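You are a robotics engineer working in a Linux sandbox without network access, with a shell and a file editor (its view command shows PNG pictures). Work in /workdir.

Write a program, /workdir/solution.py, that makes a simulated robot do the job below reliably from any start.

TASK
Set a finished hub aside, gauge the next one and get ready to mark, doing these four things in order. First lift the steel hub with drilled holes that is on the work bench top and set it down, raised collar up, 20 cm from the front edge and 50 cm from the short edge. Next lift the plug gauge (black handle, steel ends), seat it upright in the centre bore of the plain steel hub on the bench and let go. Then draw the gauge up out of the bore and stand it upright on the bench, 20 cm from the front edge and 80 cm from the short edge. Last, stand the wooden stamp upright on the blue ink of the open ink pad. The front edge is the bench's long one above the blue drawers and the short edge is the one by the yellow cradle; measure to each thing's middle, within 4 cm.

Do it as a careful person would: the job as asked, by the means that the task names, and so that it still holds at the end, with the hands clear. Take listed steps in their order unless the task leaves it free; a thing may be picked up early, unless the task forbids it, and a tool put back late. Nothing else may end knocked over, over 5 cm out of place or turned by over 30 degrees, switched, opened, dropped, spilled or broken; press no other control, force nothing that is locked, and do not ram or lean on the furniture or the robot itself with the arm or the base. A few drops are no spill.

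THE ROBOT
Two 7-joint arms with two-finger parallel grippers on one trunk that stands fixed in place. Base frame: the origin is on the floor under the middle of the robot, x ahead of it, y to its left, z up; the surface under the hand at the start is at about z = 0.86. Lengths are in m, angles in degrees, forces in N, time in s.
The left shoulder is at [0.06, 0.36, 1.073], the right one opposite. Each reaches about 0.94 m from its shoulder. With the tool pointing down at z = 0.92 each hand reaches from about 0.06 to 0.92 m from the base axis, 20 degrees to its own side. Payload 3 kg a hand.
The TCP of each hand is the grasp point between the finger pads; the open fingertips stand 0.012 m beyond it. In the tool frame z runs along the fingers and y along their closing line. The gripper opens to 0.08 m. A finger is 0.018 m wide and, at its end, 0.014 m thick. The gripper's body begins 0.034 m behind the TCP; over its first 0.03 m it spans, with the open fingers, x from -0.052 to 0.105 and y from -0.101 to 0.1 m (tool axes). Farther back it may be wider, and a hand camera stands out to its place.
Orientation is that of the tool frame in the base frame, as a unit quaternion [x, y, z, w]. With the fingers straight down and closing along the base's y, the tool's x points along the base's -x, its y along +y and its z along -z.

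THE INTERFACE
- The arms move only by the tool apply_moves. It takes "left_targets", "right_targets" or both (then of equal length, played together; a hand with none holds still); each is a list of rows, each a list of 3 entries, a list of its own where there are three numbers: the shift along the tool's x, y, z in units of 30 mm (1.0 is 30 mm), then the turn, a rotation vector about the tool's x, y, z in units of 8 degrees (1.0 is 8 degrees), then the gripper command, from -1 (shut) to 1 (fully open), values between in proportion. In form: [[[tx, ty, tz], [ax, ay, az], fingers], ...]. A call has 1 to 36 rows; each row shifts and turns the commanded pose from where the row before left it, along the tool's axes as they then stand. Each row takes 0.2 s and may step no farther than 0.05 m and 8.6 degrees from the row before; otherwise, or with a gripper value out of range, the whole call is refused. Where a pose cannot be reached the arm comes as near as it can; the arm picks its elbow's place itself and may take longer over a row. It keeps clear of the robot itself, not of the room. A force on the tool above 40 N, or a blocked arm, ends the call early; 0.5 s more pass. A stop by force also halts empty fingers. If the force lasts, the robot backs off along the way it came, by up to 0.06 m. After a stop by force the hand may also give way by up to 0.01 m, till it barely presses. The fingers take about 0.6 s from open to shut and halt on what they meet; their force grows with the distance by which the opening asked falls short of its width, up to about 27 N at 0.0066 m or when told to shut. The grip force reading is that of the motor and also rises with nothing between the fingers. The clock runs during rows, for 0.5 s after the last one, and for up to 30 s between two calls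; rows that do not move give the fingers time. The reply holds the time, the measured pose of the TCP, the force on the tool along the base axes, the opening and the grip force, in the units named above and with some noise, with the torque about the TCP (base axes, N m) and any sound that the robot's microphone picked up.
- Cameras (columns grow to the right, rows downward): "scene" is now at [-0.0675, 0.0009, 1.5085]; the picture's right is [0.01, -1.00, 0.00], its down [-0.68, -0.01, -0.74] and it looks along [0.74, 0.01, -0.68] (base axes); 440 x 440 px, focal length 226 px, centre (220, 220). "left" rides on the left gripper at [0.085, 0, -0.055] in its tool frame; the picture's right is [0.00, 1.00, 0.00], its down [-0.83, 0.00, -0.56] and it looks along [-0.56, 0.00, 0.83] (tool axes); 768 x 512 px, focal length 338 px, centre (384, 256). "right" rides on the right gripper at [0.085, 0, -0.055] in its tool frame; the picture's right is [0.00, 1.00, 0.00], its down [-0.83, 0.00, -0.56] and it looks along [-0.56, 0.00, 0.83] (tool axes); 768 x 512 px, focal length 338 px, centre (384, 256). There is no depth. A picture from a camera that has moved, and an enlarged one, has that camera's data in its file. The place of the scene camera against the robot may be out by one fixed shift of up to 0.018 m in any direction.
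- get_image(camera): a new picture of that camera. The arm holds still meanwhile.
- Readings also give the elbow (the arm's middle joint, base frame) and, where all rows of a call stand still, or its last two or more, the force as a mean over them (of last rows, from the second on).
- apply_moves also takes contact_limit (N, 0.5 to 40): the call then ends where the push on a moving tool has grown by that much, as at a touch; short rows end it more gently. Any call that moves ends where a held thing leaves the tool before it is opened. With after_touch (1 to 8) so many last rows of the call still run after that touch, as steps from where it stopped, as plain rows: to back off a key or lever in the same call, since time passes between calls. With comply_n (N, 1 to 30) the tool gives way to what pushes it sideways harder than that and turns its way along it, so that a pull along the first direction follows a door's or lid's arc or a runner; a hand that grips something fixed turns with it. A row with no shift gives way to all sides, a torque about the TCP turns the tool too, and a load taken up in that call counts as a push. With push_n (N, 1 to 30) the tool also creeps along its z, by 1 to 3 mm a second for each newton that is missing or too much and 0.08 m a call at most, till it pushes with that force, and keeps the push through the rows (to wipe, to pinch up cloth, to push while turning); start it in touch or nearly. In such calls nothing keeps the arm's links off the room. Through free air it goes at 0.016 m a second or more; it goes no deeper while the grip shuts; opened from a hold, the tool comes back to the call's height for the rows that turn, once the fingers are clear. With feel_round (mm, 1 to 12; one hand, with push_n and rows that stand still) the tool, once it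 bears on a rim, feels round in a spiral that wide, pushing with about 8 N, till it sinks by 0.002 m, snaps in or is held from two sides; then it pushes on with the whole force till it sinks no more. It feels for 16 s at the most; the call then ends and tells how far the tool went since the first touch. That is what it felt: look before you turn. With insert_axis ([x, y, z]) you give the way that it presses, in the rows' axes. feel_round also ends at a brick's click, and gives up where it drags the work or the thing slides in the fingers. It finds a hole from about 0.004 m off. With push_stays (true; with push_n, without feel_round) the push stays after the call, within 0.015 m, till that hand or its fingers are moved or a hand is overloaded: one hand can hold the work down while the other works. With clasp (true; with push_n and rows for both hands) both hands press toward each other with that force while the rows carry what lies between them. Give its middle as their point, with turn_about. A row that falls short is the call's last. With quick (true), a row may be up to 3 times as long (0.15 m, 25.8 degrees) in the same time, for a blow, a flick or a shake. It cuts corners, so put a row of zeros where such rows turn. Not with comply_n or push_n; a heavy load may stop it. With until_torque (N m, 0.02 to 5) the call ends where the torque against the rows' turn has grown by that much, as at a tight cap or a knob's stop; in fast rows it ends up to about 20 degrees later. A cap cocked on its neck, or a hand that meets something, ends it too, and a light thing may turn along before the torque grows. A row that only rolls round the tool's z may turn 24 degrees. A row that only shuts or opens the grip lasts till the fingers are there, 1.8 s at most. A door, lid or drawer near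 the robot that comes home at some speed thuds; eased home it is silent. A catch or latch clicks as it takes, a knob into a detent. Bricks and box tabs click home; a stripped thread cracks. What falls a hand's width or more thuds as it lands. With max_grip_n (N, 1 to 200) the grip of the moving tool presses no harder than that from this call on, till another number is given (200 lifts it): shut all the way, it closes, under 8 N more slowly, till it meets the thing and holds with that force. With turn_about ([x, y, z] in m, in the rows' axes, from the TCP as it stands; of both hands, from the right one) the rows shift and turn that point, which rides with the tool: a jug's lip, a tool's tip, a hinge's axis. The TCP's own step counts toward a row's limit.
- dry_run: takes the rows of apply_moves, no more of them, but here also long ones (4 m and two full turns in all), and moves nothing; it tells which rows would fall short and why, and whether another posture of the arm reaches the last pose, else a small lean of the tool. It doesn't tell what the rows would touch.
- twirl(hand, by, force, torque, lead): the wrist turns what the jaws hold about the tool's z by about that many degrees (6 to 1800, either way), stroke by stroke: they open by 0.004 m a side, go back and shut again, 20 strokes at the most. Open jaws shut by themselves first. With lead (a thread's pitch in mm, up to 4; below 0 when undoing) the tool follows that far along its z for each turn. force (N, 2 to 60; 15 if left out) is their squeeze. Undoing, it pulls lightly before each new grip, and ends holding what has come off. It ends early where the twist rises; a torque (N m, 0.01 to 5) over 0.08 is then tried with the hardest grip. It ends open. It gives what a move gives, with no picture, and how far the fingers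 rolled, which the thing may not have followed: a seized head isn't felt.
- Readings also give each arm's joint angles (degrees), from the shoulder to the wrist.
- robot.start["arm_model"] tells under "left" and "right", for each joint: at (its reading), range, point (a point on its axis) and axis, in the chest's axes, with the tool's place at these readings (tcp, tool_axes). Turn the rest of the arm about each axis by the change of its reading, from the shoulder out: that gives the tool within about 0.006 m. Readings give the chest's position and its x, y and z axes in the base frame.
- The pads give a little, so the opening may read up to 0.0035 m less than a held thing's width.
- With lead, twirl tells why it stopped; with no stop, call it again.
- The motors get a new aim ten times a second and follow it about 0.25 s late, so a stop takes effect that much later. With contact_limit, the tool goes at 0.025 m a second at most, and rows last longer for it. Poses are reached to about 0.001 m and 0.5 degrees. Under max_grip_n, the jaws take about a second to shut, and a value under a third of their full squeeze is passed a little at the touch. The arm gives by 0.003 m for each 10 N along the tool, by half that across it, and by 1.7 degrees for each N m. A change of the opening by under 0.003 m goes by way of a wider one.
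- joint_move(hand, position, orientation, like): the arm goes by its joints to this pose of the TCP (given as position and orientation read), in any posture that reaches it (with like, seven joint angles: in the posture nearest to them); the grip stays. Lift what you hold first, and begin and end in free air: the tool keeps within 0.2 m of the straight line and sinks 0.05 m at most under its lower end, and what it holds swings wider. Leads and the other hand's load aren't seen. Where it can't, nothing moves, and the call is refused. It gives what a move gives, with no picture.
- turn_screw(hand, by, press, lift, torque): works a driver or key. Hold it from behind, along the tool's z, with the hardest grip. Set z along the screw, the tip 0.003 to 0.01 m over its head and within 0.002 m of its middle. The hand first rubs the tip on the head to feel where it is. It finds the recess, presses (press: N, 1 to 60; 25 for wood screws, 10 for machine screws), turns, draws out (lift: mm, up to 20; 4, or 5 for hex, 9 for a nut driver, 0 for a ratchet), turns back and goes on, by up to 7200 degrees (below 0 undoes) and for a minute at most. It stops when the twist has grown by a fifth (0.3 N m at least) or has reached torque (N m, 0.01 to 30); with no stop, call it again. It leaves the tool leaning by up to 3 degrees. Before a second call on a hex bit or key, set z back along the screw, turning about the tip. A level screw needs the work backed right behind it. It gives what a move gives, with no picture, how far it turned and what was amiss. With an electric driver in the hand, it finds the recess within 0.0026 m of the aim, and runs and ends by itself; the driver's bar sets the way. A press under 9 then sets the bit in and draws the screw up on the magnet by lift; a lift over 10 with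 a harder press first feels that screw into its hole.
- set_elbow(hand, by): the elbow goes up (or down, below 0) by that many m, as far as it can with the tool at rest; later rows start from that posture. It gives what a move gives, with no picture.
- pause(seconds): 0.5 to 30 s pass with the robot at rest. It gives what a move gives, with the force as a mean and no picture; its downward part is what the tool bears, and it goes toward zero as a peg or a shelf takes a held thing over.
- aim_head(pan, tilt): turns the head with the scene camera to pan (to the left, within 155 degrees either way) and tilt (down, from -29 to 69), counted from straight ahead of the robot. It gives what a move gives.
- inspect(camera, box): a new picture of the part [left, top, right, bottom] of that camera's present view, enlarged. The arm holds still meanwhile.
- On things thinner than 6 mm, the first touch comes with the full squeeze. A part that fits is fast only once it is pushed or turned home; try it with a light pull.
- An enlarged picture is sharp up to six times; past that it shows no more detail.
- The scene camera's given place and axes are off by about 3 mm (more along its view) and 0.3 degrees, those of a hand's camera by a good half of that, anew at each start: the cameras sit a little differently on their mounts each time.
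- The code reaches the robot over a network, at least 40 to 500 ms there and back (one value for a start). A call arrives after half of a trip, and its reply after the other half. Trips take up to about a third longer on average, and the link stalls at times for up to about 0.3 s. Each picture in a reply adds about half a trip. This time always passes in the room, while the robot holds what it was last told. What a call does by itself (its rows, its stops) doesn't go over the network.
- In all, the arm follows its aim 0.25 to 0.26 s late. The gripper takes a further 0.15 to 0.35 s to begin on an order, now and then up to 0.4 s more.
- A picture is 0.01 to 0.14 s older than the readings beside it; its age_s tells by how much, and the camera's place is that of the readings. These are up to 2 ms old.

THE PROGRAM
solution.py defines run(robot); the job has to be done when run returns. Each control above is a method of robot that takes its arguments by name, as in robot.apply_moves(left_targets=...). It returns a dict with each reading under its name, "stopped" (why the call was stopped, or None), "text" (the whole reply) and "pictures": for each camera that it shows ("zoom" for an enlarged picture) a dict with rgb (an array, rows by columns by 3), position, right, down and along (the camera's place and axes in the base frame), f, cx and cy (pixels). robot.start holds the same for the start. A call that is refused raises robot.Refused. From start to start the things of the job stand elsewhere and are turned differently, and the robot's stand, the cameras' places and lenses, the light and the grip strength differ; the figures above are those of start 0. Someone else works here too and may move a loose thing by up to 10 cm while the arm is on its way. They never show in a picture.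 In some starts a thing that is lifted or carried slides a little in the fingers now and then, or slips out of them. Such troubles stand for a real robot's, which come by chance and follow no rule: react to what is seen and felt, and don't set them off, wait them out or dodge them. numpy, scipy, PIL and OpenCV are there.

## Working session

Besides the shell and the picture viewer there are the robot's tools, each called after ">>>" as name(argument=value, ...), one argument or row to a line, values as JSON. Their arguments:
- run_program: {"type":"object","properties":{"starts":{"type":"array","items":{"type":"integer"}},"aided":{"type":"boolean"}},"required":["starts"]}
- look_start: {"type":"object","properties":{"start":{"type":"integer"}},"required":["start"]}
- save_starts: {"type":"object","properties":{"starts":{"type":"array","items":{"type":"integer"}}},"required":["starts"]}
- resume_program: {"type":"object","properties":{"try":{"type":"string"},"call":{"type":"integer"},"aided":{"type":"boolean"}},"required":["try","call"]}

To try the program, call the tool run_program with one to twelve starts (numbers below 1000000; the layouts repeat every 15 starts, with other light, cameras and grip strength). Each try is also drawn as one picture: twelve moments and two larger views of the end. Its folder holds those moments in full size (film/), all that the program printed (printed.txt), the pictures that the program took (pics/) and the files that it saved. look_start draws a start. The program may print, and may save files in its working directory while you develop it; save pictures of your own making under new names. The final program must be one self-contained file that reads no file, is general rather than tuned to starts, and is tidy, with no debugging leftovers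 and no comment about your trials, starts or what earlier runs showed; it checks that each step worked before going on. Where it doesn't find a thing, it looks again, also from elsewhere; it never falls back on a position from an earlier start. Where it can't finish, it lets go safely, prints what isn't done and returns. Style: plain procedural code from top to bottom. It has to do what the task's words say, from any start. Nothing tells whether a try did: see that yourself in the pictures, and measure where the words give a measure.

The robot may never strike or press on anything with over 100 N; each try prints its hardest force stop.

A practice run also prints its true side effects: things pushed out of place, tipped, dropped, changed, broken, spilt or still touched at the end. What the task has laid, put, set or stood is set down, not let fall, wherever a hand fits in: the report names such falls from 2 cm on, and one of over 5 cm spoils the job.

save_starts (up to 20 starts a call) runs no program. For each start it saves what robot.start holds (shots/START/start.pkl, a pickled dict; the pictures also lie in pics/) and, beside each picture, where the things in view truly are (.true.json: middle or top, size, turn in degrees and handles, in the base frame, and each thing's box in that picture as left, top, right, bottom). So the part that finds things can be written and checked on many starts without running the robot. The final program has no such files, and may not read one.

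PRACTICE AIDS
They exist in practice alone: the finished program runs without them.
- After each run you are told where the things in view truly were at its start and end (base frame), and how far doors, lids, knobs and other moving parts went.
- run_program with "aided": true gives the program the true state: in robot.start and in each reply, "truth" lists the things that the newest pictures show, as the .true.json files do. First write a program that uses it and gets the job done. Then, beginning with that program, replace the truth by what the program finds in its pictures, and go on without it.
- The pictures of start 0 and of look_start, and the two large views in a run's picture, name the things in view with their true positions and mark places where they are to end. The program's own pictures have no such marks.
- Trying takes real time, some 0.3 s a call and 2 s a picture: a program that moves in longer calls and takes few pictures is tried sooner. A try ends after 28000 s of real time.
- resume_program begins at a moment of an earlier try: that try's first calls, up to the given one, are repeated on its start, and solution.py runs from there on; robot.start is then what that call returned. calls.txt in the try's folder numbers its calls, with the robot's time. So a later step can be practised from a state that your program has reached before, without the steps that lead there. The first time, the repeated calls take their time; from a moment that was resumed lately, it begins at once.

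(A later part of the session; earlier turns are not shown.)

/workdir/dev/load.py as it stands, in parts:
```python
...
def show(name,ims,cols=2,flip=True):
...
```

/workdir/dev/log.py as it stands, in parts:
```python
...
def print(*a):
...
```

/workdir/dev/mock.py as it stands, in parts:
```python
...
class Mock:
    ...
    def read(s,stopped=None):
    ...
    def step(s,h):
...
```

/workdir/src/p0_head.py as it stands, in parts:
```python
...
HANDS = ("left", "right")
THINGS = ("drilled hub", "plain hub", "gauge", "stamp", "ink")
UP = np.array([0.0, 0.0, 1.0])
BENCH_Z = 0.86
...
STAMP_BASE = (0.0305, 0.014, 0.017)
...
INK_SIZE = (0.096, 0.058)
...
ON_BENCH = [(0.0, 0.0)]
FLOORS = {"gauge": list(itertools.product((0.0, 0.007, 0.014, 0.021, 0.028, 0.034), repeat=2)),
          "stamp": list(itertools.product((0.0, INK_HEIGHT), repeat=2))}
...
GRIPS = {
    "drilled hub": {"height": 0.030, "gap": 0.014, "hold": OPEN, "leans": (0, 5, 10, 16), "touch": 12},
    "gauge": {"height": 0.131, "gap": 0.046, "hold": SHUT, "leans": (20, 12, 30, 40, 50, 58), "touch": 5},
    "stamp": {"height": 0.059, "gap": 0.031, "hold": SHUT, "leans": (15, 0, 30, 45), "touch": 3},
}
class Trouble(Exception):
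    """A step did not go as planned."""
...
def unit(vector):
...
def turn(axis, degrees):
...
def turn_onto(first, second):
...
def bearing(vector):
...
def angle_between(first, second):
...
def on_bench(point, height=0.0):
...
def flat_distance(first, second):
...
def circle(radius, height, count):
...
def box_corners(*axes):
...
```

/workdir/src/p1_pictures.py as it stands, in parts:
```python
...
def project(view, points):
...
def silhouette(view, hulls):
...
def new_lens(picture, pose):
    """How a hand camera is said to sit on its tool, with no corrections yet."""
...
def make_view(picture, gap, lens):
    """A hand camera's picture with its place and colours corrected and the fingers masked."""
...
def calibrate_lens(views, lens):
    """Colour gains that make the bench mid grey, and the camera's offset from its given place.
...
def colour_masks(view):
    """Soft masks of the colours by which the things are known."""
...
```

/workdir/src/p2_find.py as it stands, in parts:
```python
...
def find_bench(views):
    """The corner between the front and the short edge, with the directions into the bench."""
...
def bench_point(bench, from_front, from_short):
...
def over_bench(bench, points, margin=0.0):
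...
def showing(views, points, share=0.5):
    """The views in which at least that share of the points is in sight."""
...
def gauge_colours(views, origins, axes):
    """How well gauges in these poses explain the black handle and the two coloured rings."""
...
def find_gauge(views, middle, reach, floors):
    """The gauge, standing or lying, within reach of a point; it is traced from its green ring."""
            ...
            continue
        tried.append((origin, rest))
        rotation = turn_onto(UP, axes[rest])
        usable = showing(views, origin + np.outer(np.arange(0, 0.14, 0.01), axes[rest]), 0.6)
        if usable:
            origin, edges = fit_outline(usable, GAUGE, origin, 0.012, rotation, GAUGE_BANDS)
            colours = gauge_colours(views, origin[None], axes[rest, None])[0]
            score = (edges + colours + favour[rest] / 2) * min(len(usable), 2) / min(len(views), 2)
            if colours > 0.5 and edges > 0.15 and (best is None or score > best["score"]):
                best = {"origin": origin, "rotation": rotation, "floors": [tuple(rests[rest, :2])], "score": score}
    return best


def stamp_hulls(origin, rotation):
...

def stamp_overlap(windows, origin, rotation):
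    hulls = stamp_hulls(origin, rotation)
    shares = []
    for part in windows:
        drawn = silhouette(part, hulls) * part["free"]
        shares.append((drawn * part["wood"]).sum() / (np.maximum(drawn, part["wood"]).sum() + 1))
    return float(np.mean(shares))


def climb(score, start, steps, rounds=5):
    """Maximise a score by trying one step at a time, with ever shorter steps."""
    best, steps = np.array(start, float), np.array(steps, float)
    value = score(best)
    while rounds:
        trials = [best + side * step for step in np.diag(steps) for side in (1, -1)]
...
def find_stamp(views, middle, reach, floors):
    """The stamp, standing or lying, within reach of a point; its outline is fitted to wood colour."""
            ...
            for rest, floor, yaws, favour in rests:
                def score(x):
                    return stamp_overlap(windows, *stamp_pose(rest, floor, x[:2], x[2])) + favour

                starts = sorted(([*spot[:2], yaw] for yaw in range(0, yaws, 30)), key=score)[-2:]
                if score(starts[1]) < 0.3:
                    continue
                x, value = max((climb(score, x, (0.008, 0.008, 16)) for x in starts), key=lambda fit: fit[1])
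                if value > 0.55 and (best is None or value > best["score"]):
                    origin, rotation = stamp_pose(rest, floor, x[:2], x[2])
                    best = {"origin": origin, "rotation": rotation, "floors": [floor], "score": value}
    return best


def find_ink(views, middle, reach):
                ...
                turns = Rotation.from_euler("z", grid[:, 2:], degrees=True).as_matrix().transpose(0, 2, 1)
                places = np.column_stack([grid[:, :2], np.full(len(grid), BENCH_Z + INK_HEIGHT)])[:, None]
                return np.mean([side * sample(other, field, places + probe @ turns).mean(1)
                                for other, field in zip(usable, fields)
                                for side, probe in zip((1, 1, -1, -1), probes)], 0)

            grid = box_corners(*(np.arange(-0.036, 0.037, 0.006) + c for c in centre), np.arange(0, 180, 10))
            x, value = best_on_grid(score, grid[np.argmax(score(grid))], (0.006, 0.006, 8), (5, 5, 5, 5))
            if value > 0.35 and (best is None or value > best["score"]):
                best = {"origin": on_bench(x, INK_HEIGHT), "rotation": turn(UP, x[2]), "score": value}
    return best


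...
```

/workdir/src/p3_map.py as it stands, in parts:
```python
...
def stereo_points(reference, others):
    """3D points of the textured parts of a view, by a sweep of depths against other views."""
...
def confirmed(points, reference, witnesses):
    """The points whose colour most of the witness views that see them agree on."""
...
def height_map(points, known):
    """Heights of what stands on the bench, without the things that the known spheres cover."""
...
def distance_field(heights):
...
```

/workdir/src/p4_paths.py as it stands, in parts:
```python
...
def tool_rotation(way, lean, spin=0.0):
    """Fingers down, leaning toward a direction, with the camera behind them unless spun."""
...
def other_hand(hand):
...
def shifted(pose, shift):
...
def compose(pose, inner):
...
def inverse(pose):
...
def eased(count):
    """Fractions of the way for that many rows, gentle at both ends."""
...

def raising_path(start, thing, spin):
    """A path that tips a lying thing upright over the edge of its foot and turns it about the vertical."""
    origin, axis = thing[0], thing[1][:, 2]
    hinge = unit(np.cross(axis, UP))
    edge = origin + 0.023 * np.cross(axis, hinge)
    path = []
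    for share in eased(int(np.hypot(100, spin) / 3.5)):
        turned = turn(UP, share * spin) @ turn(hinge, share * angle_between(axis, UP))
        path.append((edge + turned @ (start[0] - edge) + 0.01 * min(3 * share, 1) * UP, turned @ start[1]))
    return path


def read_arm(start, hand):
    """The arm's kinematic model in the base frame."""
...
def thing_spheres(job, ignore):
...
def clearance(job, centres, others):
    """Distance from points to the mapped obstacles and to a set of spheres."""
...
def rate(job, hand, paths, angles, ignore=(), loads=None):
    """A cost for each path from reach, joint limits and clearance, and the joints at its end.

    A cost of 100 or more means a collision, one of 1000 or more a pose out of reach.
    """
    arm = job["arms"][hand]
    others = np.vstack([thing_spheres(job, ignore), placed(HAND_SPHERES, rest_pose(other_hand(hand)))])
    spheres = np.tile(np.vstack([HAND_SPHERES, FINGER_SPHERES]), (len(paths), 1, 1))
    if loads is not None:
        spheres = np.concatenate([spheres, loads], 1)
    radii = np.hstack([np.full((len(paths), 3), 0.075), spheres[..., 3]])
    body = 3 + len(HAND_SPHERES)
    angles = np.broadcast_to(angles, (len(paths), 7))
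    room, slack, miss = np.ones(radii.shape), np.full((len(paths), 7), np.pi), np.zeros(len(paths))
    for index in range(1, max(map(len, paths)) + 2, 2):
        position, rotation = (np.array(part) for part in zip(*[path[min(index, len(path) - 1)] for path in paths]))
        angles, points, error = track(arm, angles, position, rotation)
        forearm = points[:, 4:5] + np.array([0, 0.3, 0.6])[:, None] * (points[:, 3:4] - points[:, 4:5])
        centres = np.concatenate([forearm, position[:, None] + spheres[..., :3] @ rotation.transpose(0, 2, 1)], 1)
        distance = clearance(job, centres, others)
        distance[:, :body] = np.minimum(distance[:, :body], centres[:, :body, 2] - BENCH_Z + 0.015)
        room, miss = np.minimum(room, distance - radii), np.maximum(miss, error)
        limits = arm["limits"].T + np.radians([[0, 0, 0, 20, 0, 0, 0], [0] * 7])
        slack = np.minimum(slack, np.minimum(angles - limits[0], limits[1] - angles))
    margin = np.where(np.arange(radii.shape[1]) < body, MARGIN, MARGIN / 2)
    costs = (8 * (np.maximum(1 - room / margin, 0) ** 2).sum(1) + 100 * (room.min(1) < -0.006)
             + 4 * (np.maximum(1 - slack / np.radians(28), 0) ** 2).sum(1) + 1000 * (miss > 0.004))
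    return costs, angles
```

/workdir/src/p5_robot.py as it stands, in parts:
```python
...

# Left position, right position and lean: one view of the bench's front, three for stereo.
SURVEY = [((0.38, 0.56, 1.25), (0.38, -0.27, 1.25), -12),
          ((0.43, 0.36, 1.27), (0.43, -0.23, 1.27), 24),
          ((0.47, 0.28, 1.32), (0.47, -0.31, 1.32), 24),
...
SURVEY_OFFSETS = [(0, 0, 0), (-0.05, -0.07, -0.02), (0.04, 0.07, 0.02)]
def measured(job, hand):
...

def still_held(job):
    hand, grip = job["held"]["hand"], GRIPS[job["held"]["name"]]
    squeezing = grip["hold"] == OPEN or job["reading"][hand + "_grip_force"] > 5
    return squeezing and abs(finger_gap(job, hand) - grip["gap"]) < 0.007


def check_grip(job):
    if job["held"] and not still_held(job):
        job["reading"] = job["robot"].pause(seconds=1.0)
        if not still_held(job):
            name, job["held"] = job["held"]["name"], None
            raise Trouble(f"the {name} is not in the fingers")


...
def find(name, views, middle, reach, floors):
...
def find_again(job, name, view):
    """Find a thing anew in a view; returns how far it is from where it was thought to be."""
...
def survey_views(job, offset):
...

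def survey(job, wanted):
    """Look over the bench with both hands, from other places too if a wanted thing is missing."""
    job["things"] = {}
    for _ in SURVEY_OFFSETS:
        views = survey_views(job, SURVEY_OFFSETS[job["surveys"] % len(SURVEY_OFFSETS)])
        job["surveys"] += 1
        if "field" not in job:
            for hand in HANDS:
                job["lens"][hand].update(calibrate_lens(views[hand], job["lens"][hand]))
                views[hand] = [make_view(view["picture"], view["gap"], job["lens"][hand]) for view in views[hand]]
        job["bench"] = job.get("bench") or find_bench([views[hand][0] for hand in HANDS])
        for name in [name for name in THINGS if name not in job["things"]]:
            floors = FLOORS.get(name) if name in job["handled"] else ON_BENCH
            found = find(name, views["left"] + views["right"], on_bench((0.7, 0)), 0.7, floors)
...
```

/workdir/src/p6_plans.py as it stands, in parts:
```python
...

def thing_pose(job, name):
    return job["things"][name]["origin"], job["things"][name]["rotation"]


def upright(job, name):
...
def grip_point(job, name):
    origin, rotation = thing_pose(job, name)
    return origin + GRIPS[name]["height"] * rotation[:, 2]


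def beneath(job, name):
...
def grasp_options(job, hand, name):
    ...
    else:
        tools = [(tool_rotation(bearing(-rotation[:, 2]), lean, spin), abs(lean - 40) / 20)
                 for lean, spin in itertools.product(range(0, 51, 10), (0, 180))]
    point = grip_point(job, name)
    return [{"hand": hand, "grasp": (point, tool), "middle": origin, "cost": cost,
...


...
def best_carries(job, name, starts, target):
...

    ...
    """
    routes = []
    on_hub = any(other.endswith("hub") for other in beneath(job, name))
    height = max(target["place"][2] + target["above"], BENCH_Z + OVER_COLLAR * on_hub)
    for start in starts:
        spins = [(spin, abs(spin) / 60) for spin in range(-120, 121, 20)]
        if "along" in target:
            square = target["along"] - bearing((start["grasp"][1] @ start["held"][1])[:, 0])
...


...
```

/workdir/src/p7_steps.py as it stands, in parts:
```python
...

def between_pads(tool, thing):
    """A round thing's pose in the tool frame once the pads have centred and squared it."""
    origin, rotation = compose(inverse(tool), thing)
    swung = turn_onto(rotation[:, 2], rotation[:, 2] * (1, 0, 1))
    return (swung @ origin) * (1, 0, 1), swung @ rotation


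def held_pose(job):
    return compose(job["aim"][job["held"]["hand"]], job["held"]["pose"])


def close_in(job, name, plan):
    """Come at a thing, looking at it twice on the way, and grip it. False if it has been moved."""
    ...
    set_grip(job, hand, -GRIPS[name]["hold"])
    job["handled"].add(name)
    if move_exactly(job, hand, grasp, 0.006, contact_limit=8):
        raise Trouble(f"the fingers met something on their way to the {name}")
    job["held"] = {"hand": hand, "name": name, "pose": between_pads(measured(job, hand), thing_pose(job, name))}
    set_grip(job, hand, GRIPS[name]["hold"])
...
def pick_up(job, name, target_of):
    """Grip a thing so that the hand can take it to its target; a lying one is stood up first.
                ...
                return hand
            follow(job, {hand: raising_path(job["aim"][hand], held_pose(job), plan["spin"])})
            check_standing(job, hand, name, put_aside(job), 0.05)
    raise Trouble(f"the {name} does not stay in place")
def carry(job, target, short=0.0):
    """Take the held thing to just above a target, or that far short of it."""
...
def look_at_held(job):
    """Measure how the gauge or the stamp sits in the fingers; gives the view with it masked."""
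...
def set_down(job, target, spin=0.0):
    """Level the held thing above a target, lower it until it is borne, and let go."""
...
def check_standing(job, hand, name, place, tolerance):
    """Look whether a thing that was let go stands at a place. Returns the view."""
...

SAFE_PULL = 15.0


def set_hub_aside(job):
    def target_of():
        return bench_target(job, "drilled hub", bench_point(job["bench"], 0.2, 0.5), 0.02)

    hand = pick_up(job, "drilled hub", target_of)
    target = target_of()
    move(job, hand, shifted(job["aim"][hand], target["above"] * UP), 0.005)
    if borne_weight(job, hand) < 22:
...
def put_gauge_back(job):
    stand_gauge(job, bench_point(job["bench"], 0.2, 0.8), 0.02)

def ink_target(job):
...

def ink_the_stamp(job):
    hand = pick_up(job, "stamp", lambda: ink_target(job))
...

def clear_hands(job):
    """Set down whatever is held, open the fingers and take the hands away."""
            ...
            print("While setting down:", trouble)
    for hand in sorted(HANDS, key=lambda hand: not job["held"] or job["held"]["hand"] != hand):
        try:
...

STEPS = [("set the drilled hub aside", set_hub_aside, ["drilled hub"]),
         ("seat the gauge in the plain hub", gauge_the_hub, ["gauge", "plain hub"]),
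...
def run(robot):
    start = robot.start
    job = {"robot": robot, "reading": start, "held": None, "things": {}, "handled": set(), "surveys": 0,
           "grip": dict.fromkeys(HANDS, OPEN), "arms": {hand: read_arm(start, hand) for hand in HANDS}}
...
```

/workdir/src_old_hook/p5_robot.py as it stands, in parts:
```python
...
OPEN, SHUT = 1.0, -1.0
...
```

View /workdir/dev/a.png

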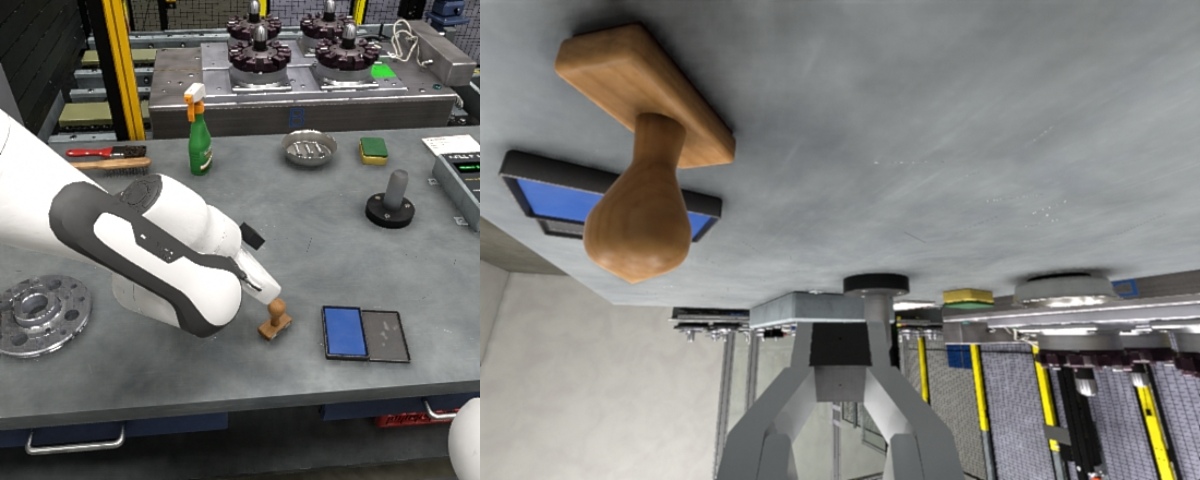

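```bash
cd /workdir && cat > dev/t22.py <<'E'
exec(open('/workdir/dev/load.py').read())
def runviews(folder,last,n=8):
    out=[]
    for i in range(last-n+1,last+1):
        d=pickle.load(open(f'/workdir/runs/{folder}/v{i:02d}.pkl','rb')); out.append(make_view(d['picture'],d['gap'],d['lens']))
    return out,d['truth']
if __name__=='__main__':
  for last in (49,59,67,75,85,95):
    V,tr=runviews('034_start26',last); g=np.array([0.47,0.02,0.86])
    print(last,'truth',tr['rubber stamp'])
    print('  colours',[round(float(gauge_colours([v],g[None],UP[None])[0]),2) for v in V],'all',gauge_colours(V,g[None],UP[None]), 'showing',[len(showing([v],g+np.outer(np.arange(0,.14,.01),UP),0.6)) for v in V])
    for fl in (ON_BENCH,FLOORS['gauge']):
        t=time.time(); f=find_gauge(V,on_bench((0.7,0)),0.7,fl); print('  gauge',f and (f['origin'],f['rotation'][:,2],f['floors'],round(f['score'],2)),round(time.time()-t,1))
    for fl in (ON_BENCH,FLOORS['stamp']):
        t=time.time(); f=find_stamp(V,on_bench((0.7,0)),0.7,fl); print('  stamp',f and (f['origin'],f['rotation'][:,2],f['floors'],round(f['score'],2)),round(time.time()-t,1))
    if last==49: show('a',[cv2.resize(v['image'],None,fx=.6,fy=.6,interpolation=cv2.INTER_AREA) for v in V],cols=2)
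E
python3 dev/t22.py
```

```text
49 truth ([0.431, -0.099, 0.899], -71.0, 0)
  colours [0.0, 0.99, 0.0, 0.0, 0.0, 0.0, 0.0, 0.0] all [0.4956] showing [0, 1, 0, 0, 0, 0, 0, 0]
  gauge None 1.9
  gauge None 4.2
  stamp (array([ 0.4332, -0.0993,  0.86  ]), array([0., 0., 1.]), [(0.0, 0.0)], 1.02) 1.1
  stamp (array([ 0.4332, -0.0993,  0.86  ]), array([0., 0., 1.]), [(0.0, 0.0)], 1.02) 3.5
59 truth ([0.484, -0.101, 0.876], -63.0, 89)
  colours [1.0, 0.96, 1.0, 1.0, 0.0, 0.0, 0.0, 0.0] all [0.9901] showing [1, 1, 1, 1, 0, 0, 0, 0]
  gauge (array([0.4712, 0.0189, 0.86  ]), array([0., 0., 1.]), [(np.float64(0.0), np.float64(0.0))], np.float64(1.45)) 1.7
  gauge (array([0.4712, 0.0189, 0.86  ]), array([0., 0., 1.]), [(np.float64(0.0), np.float64(0.0))], np.float64(1.45)) 2.6
  stamp (array([ 0.4495, -0.1232,  0.874 ]), array([0.8655, 0.4997, 0.0349]), [(0.0, 0.0)], 0.6) 1.1
  stamp (array([ 0.4495, -0.1232,  0.874 ]), array([0.8655, 0.4997, 0.0349]), [(0.0, 0.0)], 0.6) 4.5
67 truth ([0.484, -0.101, 0.876], -63.0, 89)
  colours [0.0, 0.99, 0.0, 0.0, 0.0, 0.0, 0.0, 0.0] all [0.4934] showing [0, 1, 0, 0, 0, 0, 0, 0]
  gauge None 1.4
  gauge (array([ 0.7037, -0.7139,  0.8936]), array([-0.238 ,  0.9546,  0.1789]), [(np.float64(0.014), np.float64(0.034))], np.float64(0.83)) 2.3
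  stamp (array([ 0.4513, -0.1194,  0.874 ]), array([0.8905, 0.4537, 0.0349]), [(0.0, 0.0)], 0.67) 1.7
  stamp (array([ 0.4513, -0.1194,  0.874 ]), array([0.8905, 0.4537, 0.0349]), [(0.0, 0.0)], 0.67) 6.7
75 truth ([0.484, -0.101, 0.876], -63.0, 89)
  colours [0.0, 0.98, 0.0, 0.0, 0.0, 0.0, 0.0, 0.0] all [0.4917] showing [0, 1, 0, 0, 0, 0, 0, 0]
  gauge None 1.5
  gauge (array([ 0.709 , -0.708 ,  0.8936]), array([-0.304 ,  0.9357,  0.1789]), [(np.float64(0.014), np.float64(0.034))], np.float64(0.84)) 2.7
  stamp (array([ 0.4833, -0.1104,  0.86  ]), array([0., 0., 1.]), [(0.0, 0.0)], 0.62) 0.9
  stamp (array([ 0.4833, -0.1104,  0.86  ]), array([0., 0., 1.]), [(0.0, 0.0)], 0.62) 2.8
85 truth ([0.484, -0.101, 0.876], -63.0, 89)
  colours [0.98, 0.99, 1.0, 0.99, 0.0, 0.0, 0.0, 0.0] all [0.9916] showing [0, 1, 1, 1, 0, 0, 0, 0]
  gauge (array([0.4705, 0.0185, 0.86  ]), array([0., 0., 1.]), [(np.float64(0.0), np.float64(0.0))], np.float64(1.45)) 1.8
  gauge (array([0.4705, 0.0185, 0.86  ]), array([0., 0., 1.]), [(np.float64(0.0), np.float64(0.0))], np.float64(1.45)) 3.7
  stamp (array([ 0.4513, -0.1203,  0.874 ]), array([0.8824, 0.4692, 0.0349]), [(0.0, 0.0)], 0.6) 1.6
  stamp (array([ 0.4513, -0.1203,  0.874 ]), array([0.8824, 0.4692, 0.0349]), [(0.0, 0.0)], 0.6) 5.0
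95 truth ([0.445, -0.068, 0.899], -77.0, 0)
  colours [0.0, 0.99, 0.0, 0.0, 0.0, 0.0, 0.0, 0.0] all [0.4938] showing [0, 1, 0, 0, 0, 0, 0, 0]
  gauge None 1.5
  gauge None 3.9
  stamp (array([ 0.4468, -0.0684,  0.86  ]), array([0., 0., 1.]), [(0.0, 0.0)], 1.03) 2.5
  stamp (array([ 0.4468, -0.0684,  0.86  ]), array([0., 0., 1.]), [(0.0, 0.0)], 1.03) 6.9
```

View /workdir/dev/a.png

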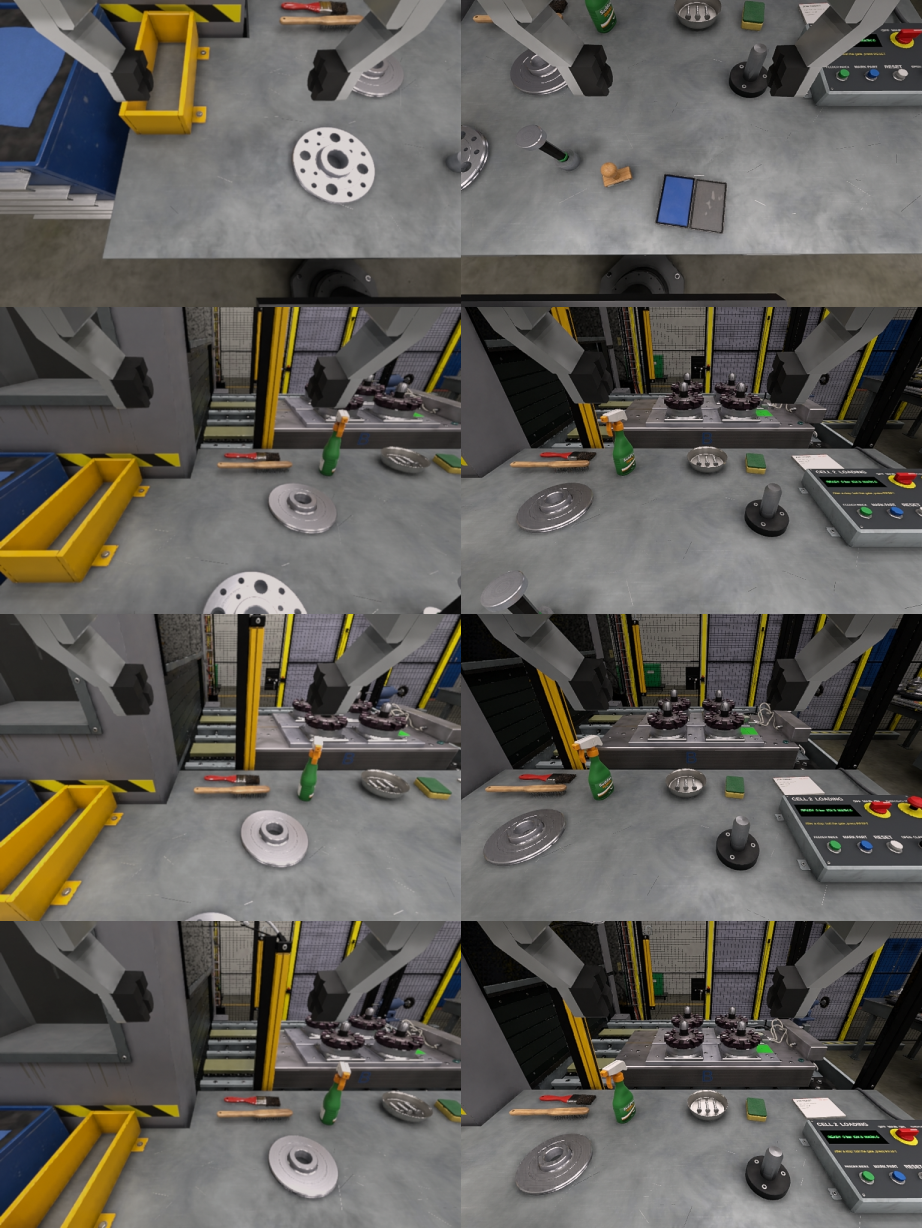

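```bash
cd /workdir && cat > dev/t23.py <<'E'
exec(open('/workdir/dev/t22.py').read().split("if __name__")[0])
ims=[]
for i in (76,77,86,87,69,79):
    (v,),tr=runviews('034_start26',i,1)
    f=find_stamp([v],on_bench((0.48,-0.1)),0.14,ON_BENCH)
    print(i,f and (f['origin']+0.039*f['rotation'][:,2],bearing(f['rotation'][:,2]),f['score']))
    c=project(v,np.array([0.484,-0.101,0.876])); s=0.075*v['f']/((np.array([0.484,-0.101,0.876])-v['position'])@v['along'])
    M=np.array([[200/s,0,200-c[0]*200/s],[0,200/s,200-c[1]*200/s]]); im=cv2.warpAffine(v['image'],M,(400,400))
    w=cv2.warpAffine(colour_masks(v)['wood'],M,(400,400))>0.5
    im[cv2.morphologyEx(w.astype(np.uint8),cv2.MORPH_GRADIENT,np.ones((2,2)))>0]=(0,255,0)
    if f:
        m=cv2.warpAffine(silhouette(v,stamp_hulls(f['origin'],f['rotation'])).astype(np.float32),M,(400,400))>0.5
        im[cv2.morphologyEx(m.astype(np.uint8),cv2.MORPH_GRADIENT,np.ones((2,2)))>0]=(0,0,255)
    ims.append(im)
show('a',ims,cols=3)
E
python3 dev/t23.py
```

```text
76 (array([ 0.4834, -0.1038,  0.8754]), 28.999999999999996, 0.7226136326789856)
77 (array([ 0.4817, -0.1026,  0.8754]), 27.0, 0.8626320958137512)
86 (array([ 0.483 , -0.1012,  0.8754]), 27.0, 0.8019099831581116)
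87 (array([ 0.4828, -0.1011,  0.8754]), 27.0, 0.7948562502861023)
69 (array([ 0.4833, -0.1104,  0.899 ]), 0.0, 0.615152645111084)
79 (array([ 0.4782, -0.1179,  0.899 ]), 0.0, 0.5801783084869385)
```

View /workdir/dev/a.png

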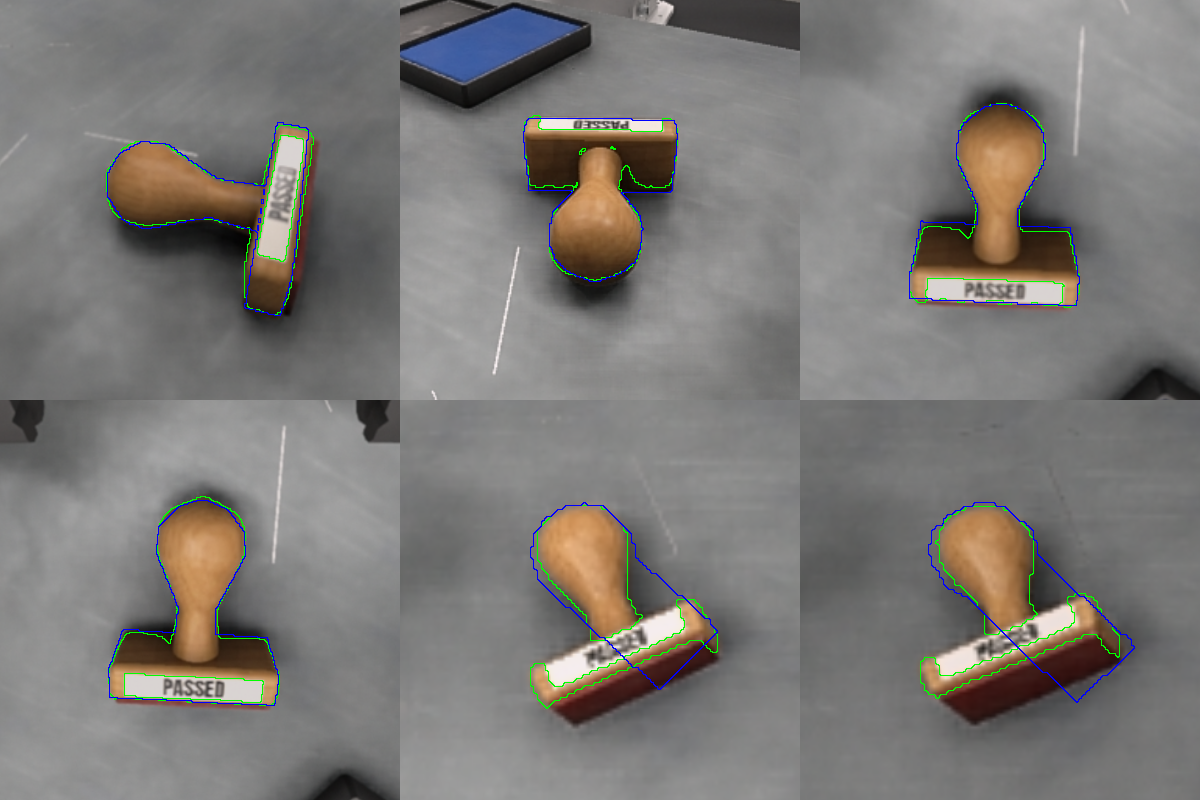

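```bash
cd /workdir && cp -r src src_v33 && python3 - <<'E'
def sub(p,a,b):
    s=open(p).read(); assert s.count(a)==1,(p,a,s.count(a)); open(p,'w').write(s.replace(a,b))
# ---- stamp overlap with neutral label and rubber
sub('src/p2_find.py','''def stamp_overlap(windows, origin, rotation):
    hulls = stamp_hulls(origin, rotation)
    shares = []
    for part in windows:
        drawn = silhouette(part, hulls) * part["free"]
        shares.append((drawn * part["wood"]).sum() / (np.maximum(drawn, part["wood"]).sum() + 1))
    return float(np.mean(shares))
''','''def stamp_overlap(windows, origin, rotation):
    """How well a stamp in this pose covers the wood colour; its label and rubber do not count."""
    x, y, z = STAMP_BASE
    faces = [(box_corners((0.004 - x, x - 0.004), (side * y,), (0.005, z - 0.001)), (0, side, 0)) for side in (1, -1)]
    faces.append((box_corners((-x, x), (-y, y), (0.0, 0.005)), (0, 0, -1)))
    hulls, shares = stamp_hulls(origin, rotation), []
    for part in windows:
        eye = rotation.T @ (part["position"] - origin)
        drawn = silhouette(part, hulls) * part["free"]
        plain = silhouette(part, [origin + face @ rotation.T for face, normal in faces if (eye - face[0]) @ normal > 0])
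        counted = np.maximum(drawn * (1 - plain), part["wood"])
        shares.append((drawn * part["wood"]).sum() / (counted.sum() + 1))
    return float(np.mean(shares))
''')
sub('src/p2_find.py','''            if colours > 0.5 and edges > 0.15 and (best is None or score > best["score"]):''',
'''            if colours > 0.5 and edges > 0.15 and score > (best["score"] if best else 0.9):''')
sub('src/p2_find.py','''                if value > 0.55 and (best is None or value > best["score"]):''','''                if value > (best["score"] if best else 0.6):''')
sub('src/p2_find.py','''            if value > 0.35 and (best is None or value > best["score"]):''','''            if value > (best["score"] if best else 0.35):''')
# ---- paths
sub('src/p4_paths.py','''def raising_path(start, thing, spin):
    """A path that tips a lying thing upright over the edge of its foot and turns it about the vertical."""
    origin, axis = thing[0], thing[1][:, 2]
    hinge = unit(np.cross(axis, UP))
    edge = origin + 0.023 * np.cross(axis, hinge)
    path = []
    for share in eased(int(np.hypot(100, spin) / 3.5)):
        turned = turn(UP, share * spin) @ turn(hinge, share * angle_between(axis, UP))
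        path.append((edge + turned @ (start[0] - edge) + 0.01 * min(3 * share, 1) * UP, turned @ start[1]))
    return path
''','''def raising_path(start, thing, floor, rise, spin, shift):
    """A path that tips a lying thing upright over the edge of its foot while it turns and shifts it."""
    origin, axis = thing[0], thing[1][:, 2]
    hinge = unit(np.cross(axis, UP))
    edge = origin + (origin[2] - BENCH_Z - floor) * np.cross(axis, hinge)
    run = eased(int(np.hypot(100, spin) / 3.5))[:, None]
    turns = (Rotation.from_rotvec(run * spin * UP, degrees=True)
             * Rotation.from_rotvec(run * angle_between(axis, UP) * hinge, degrees=True)).as_matrix()
    lift = [shifted(start, share * rise * UP) for share in eased(4)]
    shifts = (rise + 0.01 * run ** 3) * UP + run * shift
    return lift + list(zip(edge + turns @ (start[0] - edge) + shifts, turns @ start[1]))
''')
sub('src/p4_paths.py','''        distance = clearance(job, centres, others)
        distance[:, :body] = np.minimum(distance[:, :body], centres[:, :body, 2] - BENCH_Z + 0.015)
        room, miss = np.minimum(room, distance - radii), np.maximum(miss, error)
''','''        room, miss = np.minimum(room, clearance(job, centres, others) - radii), np.maximum(miss, error)
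        room[:, :body] = np.minimum(room[:, :body], 3 * (centres[:, :body, 2] - radii[:, :body] - BENCH_Z - 0.002))
''')
# ---- plans
sub('src/p6_plans.py','''

def thing_pose(job, name):''','''
# How far a lying thing is lifted before it is tipped upright, and the shifts that it may make meanwhile.
# The gauge would swing down in the pads, so its foot stays on the bench.
RAISINGS = {"gauge": (0.002, [np.zeros(3)]), "stamp": (0.02, [np.zeros(3), *circle(0.11, 0.0, 6)])}


def thing_pose(job, name):''')
sub('src/p6_plans.py','''    origin, rotation = thing_pose(job, name)
    return origin + GRIPS[name]["height"] * rotation[:, 2]
''','''    origin, rotation = thing_pose(job, name)
    point = origin + GRIPS[name]["height"] * rotation[:, 2]
    return on_bench(point, max(point[2] - BENCH_Z, 0.019))
''')
sub('src/p6_plans.py','''        tools = [(tool_rotation(bearing(-rotation[:, 2]), lean, spin), abs(lean - 40) / 20)
                 for lean, spin in itertools.product(range(0, 51, 10), (0, 180))]
''','''        ways = (0, -15, 15, -30, 30) if name == "stamp" else (0,)
        tools = [(tool_rotation(bearing(-rotation[:, 2]) + way, lean, spin), abs(way) / 8 + abs(lean - 35) / 20)
                 for way, lean, spin in itertools.product(ways, (5, 15, 25, 35, 45), (0, 180))]
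''')
sub('src/p6_plans.py','''    routes = []
    for start, spin in itertools.product(starts, range(-180, 181, 20)):
        path = raising_path(start["grasp"], thing_pose(job, name), spin)
        routes.append(dict(start, spin=spin, carry=path, ending=[shifted(path[-1], -0.015 * UP)] * 2,
                           cost=start["cost"] + abs(spin) / 60))
''','''    routes, floor, (rise, shifts) = [], job["things"][name]["floors"][0][0], RAISINGS[name]
    for start, spin, shift in itertools.product(starts, range(-180, 181, 30), shifts):
        raising = (floor, rise, spin, shift)
        path = raising_path(start["grasp"], thing_pose(job, name), *raising)
        if over_bench(job["bench"], path[-1][0], 0.06):
            routes.append(dict(start, raising=raising, carry=path, ending=[shifted(path[-1], -(rise + 0.01) * UP)] * 2,
                               cost=start["cost"] + abs(spin) / 60 + 10 * np.linalg.norm(shift)))
''')
# ---- robot
sub('src/p5_robot.py','''# Left position, right position and lean: one view of the bench's front, three for stereo.
SURVEY = [((0.38, 0.56, 1.25), (0.38, -0.27, 1.25), -12),
''','''# Left position, right position and lean: two views of the bench's front, three for stereo.
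SURVEY = [((0.38, 0.56, 1.25), (0.38, -0.16, 1.25), -12),
          ((0.40, 0.20, 1.28), (0.40, -0.42, 1.28), -4),
''')
sub('src/p5_robot.py','''            name, job["held"] = job["held"]["name"], None
            raise Trouble(f"the {name} is not in the fingers")
''','''            name, place = job["held"]["name"], on_bench(held_pose(job)[0])
            job["things"][name], job["held"] = {"origin": place, "rotation": np.eye(3)}, None
            raise Trouble(f"the {name} is not in the fingers")
''')
sub('src/p5_robot.py','''def still_held(job):''','''def held_pose(job):
    return compose(job["aim"][job["held"]["hand"]], job["held"]["pose"])


def still_held(job):''')
s=open('src/p5_robot.py').read(); i=s.index('def survey(job, wanted):')
s=s[:i]+'''def search(job, name, views):
    """Find a thing round the place where it was last known to be, or else anywhere on the bench."""
    known = job["things"].get(name)
    near = known and find(name, views, known["origin"], 0.25, FLOORS.get(name))
    return near or find(name, views, on_bench((0.7, 0)), 0.7, ON_BENCH)


def survey(job, wanted):
    """Look over the bench with both hands, from other places too if a wanted thing is missing."""
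    found = {}
    for _ in SURVEY_OFFSETS:
        views = survey_views(job, SURVEY_OFFSETS[job["surveys"] % len(SURVEY_OFFSETS)])
        if job["surveys"] == 0:
            for hand in HANDS:
                job["lens"][hand].update(calibrate_lens(views[hand], job["lens"][hand]))
                views[hand] = [make_view(view["picture"], view["gap"], job["lens"][hand]) for view in views[hand]]
        job["surveys"] += 1
        job["bench"] = job.get("bench") or find_bench([views[hand][0] for hand in HANDS])
        for name in THINGS:
            found[name] = found.get(name) or search(job, name, views["left"] + views["right"])
        job["things"].update({name: thing for name, thing in found.items() if thing})
        points = [confirmed(stereo_points(views[hand][3], views[hand][2::2]), views[hand][3],
                            views[hand][:2] + views[other_hand(hand)]) for hand in HANDS]
        job["field"] = distance_field(height_map(np.vstack(points), thing_spheres(job, ())))
        missing = [name for name in wanted if not found[name]] + ([] if job["bench"] else ["bench's edges"])
        if not missing:
            return
    raise Trouble("not found: " + ", ".join(missing))

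'''
open('src/p5_robot.py','w').write(s)
# ---- steps
sub('src/p7_steps.py','''def between_pads(tool, thing):
    """A round thing's pose in the tool frame once the pads have centred and squared it."""
    origin, rotation = compose(inverse(tool), thing)
    swung = turn_onto(rotation[:, 2], rotation[:, 2] * (1, 0, 1))
    return (swung @ origin) * (1, 0, 1), swung @ rotation


def held_pose(job):
    return compose(job["aim"][job["held"]["hand"]], job["held"]["pose"])
''','''def between_pads(job, hand, name):
    """A thing's pose in the tool frame once the pads have centred it and, but for a ball knob, squared it."""
    origin, rotation = compose(inverse(measured(job, hand)), thing_pose(job, name))
    gripped = (origin + GRIPS[name]["height"] * rotation[:, 2]) * (1, 0, 1)
    if name != "stamp":
        rotation = turn_onto(rotation[:, 2], rotation[:, 2] * (1, 0, 1)) @ rotation
    return gripped - GRIPS[name]["height"] * rotation[:, 2], rotation
''')
sub('src/p7_steps.py','''    job["handled"].add(name)
''','')
sub('src/p7_steps.py','between_pads(measured(job, hand), thing_pose(job, name))}','between_pads(job, hand, name)}')
sub('src/p7_steps.py','''held_pose(job), plan["spin"])})
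''','''held_pose(job), *plan["raising"])})
            look_at_held(job)
''')
sub('src/p7_steps.py','''"things": {}, "handled": set(), "surveys": 0,''','''"things": {}, "surveys": 0,''')
sub('src/p7_steps.py','''    for hand in sorted(HANDS, key=lambda hand: not job["held"] or job["held"]["hand"] != hand):''','''    for hand in 2 * sorted(HANDS, key=lambda hand: job["aim"][hand][0][2]):''')
s=open('src/p7_steps.py').read()
a=s.index('def ink_the_stamp(job):'); b=s.index('def clear_hands(job):'); c=s.index('STEPS = [')
s=s[:a]+'''def stamp_on_ink(job, tolerance):
    origin, rotation = compose(inverse(thing_pose(job, "ink")), thing_pose(job, "stamp"))
    corners = origin + (box_corners((-1, 1), (-1, 1), (0,)) * STAMP_BASE) @ rotation.T
    return upright(job, "stamp") and np.all(np.abs(corners[:, :2]) < np.array(INK_SIZE) / 2 + tolerance)


def ink_the_stamp(job):
    hand = pick_up(job, "stamp", lambda: ink_target(job))
    for _ in range(4):
        carry(job, ink_target(job))
        moved = find_again(job, "ink", look_at_held(job))
        target = ink_target(job)
        askew = (target["along"] - bearing(held_pose(job)[1][:, 0]) + 90) % 180 - 90
        if moved < 0.02 and abs(askew) < 25:
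            break
    else:
        raise Trouble("the ink pad does not stay in place")
    set_down(job, target, askew - np.clip(askew, -10, 10))
    find_again(job, "ink", check_standing(job, hand, "stamp", target["place"], 0.03))
    if not stamp_on_ink(job, 0.0):
        raise Trouble("the stamp is not wholly on the ink")


def at_goal(job, name):
    return upright(job, name) and flat_distance(job["things"][name]["origin"], goal(job, name)) < 0.035


'''+s[b:c]+'''# Each step's words, its procedure, the things that it needs and the test that its result still holds.
STEPS = [("set the drilled hub aside", set_hub_aside, ["drilled hub"], lambda job: at_goal(job, "drilled hub")),
         ("seat the gauge in the plain hub", gauge_the_hub, ["gauge", "plain hub"], lambda job: True),
         ("stand the gauge on the bench", put_gauge_back, ["gauge"], lambda job: at_goal(job, "gauge")),
         ("stand the stamp on the ink", ink_the_stamp, ["stamp", "ink"], lambda job: stamp_on_ink(job, 0.008))]


def attempt(job, label, step, needed):
    """Carry out a step, looking over the bench and starting it anew after any trouble."""
    for retry in range(10):
        try:
            if retry or any(name not in job["things"] for name in needed):
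                survey(job, needed)
            step(job)
            return True
        except (Trouble, job["robot"].Refused) as trouble:
            print(f"Trying to {label}: {trouble}")
            clear_hands(job)
    return False


def last_look(job):
    clear_hands(job)
    survey(job, [])


def run(robot):
    start = robot.start
    job = {"robot": robot, "reading": start, "held": None, "things": {}, "surveys": 0,
           "grip": dict.fromkeys(HANDS, OPEN), "arms": {hand: read_arm(start, hand) for hand in HANDS}}
    job["aim"] = {hand: (measured(job, hand)[0], job["arms"][hand]["tool"]) for hand in HANDS}
    job["lens"] = {hand: new_lens(start["pictures"][hand], job["aim"][hand]) for hand in HANDS}
    left = list(STEPS)
    for _ in range(3):
        while left and attempt(job, *left[0][:3]):
            left.pop(0)
        if left:
            break
        attempt(job, "look over the result", last_look, [])
        left = [step for step in STEPS if not step[3](job)]
        if not left:
            break
    clear_hands(job)
    print("Not done: " + "; ".join(step[0] for step in left) if left else "All four steps are done.")
'''
s=s.replace('''SAFE_PULL = 15.0

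''','''SAFE_PULL = 15.0

# Distances from the bench's front edge and from its short edge.
GOALS = {"drilled hub": (0.2, 0.5), "gauge": (0.2, 0.8)}


def goal(job, name):
    return bench_point(job["bench"], *GOALS[name])

''')
s=s.replace('bench_point(job["bench"], 0.2, 0.5)','goal(job, "drilled hub")').replace('bench_point(job["bench"], 0.2, 0.8)','goal(job, "gauge")')
s=s.replace('def goal(job, name)','def goal_of(job, name)').replace(' goal(job, ',' goal_of(job, ')
open('src/p7_steps.py','w').write(s)
E
grep -n "goal_of\|handled" src/*.py dev/log.py dev/resume.py dev/mock.py; sed -i 's/"handled": set(), //' dev/t21.py; sed -i "/handled/d" dev/resume.py; python3 dev/t23.py; cat dev/t20.py
```

```text
src/p7_steps.py:145:def goal_of(job, name):
src/p7_steps.py:151:        return bench_target(job, "drilled hub", goal_of(job, "drilled hub"), 0.02)
src/p7_steps.py:266:    stand_gauge(job, goal_of(job, "gauge"), 0.02)
src/p7_steps.py:298:    return upright(job, name) and flat_distance(job["things"][name]["origin"], goal_of(job, name)) < 0.035
dev/resume.py:9:    job.setdefault('handled', {'gauge', 'stamp'})
76 (array([ 0.4834, -0.1038,  0.8754]), 28.999999999999996, 0.8908378481864929)
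77 (array([ 0.4817, -0.1026,  0.8754]), 27.0, 0.9329177737236023)
86 (array([ 0.482 , -0.1017,  0.8754]), 27.0, 0.9371594190597534)
87 (array([ 0.4828, -0.1011,  0.8754]), 27.0, 0.9400608539581299)
69 (array([ 0.4858, -0.1021,  0.8754]), 27.0, 0.9351351261138916)
79 (array([ 0.4858, -0.1016,  0.8754]), 26.000000000000004, 0.9505783319473267)
exec(open('/workdir/dev/load.py').read())
for s in range(15):
    try: V,truth,lens=survey_views(s)
    except FileNotFoundError: continue
    V=V[0]+V[1]; T={t['name']:t for t in truth if 'centre' in t} if isinstance(truth,list) else truth
    out=[]
    for name,k in (('gauge','bore plug gauge'),('stamp','rubber stamp')):
        for fl in (ON_BENCH,FLOORS[name]):
            t0=time.time(); f=find(name,V,on_bench((0.7,0)),0.7,fl)
            out.append(f"{name[0]} {mm(f['origin'],T[k]['centre'])} z{f['origin'][2]-BENCH_Z:.3f} up{f['rotation'][2,2]:.0f} {f['score']:.2f} {time.time()-t0:.1f}s" if f else 'NONE')
    print(s,' | '.join(out),flush=True)
```

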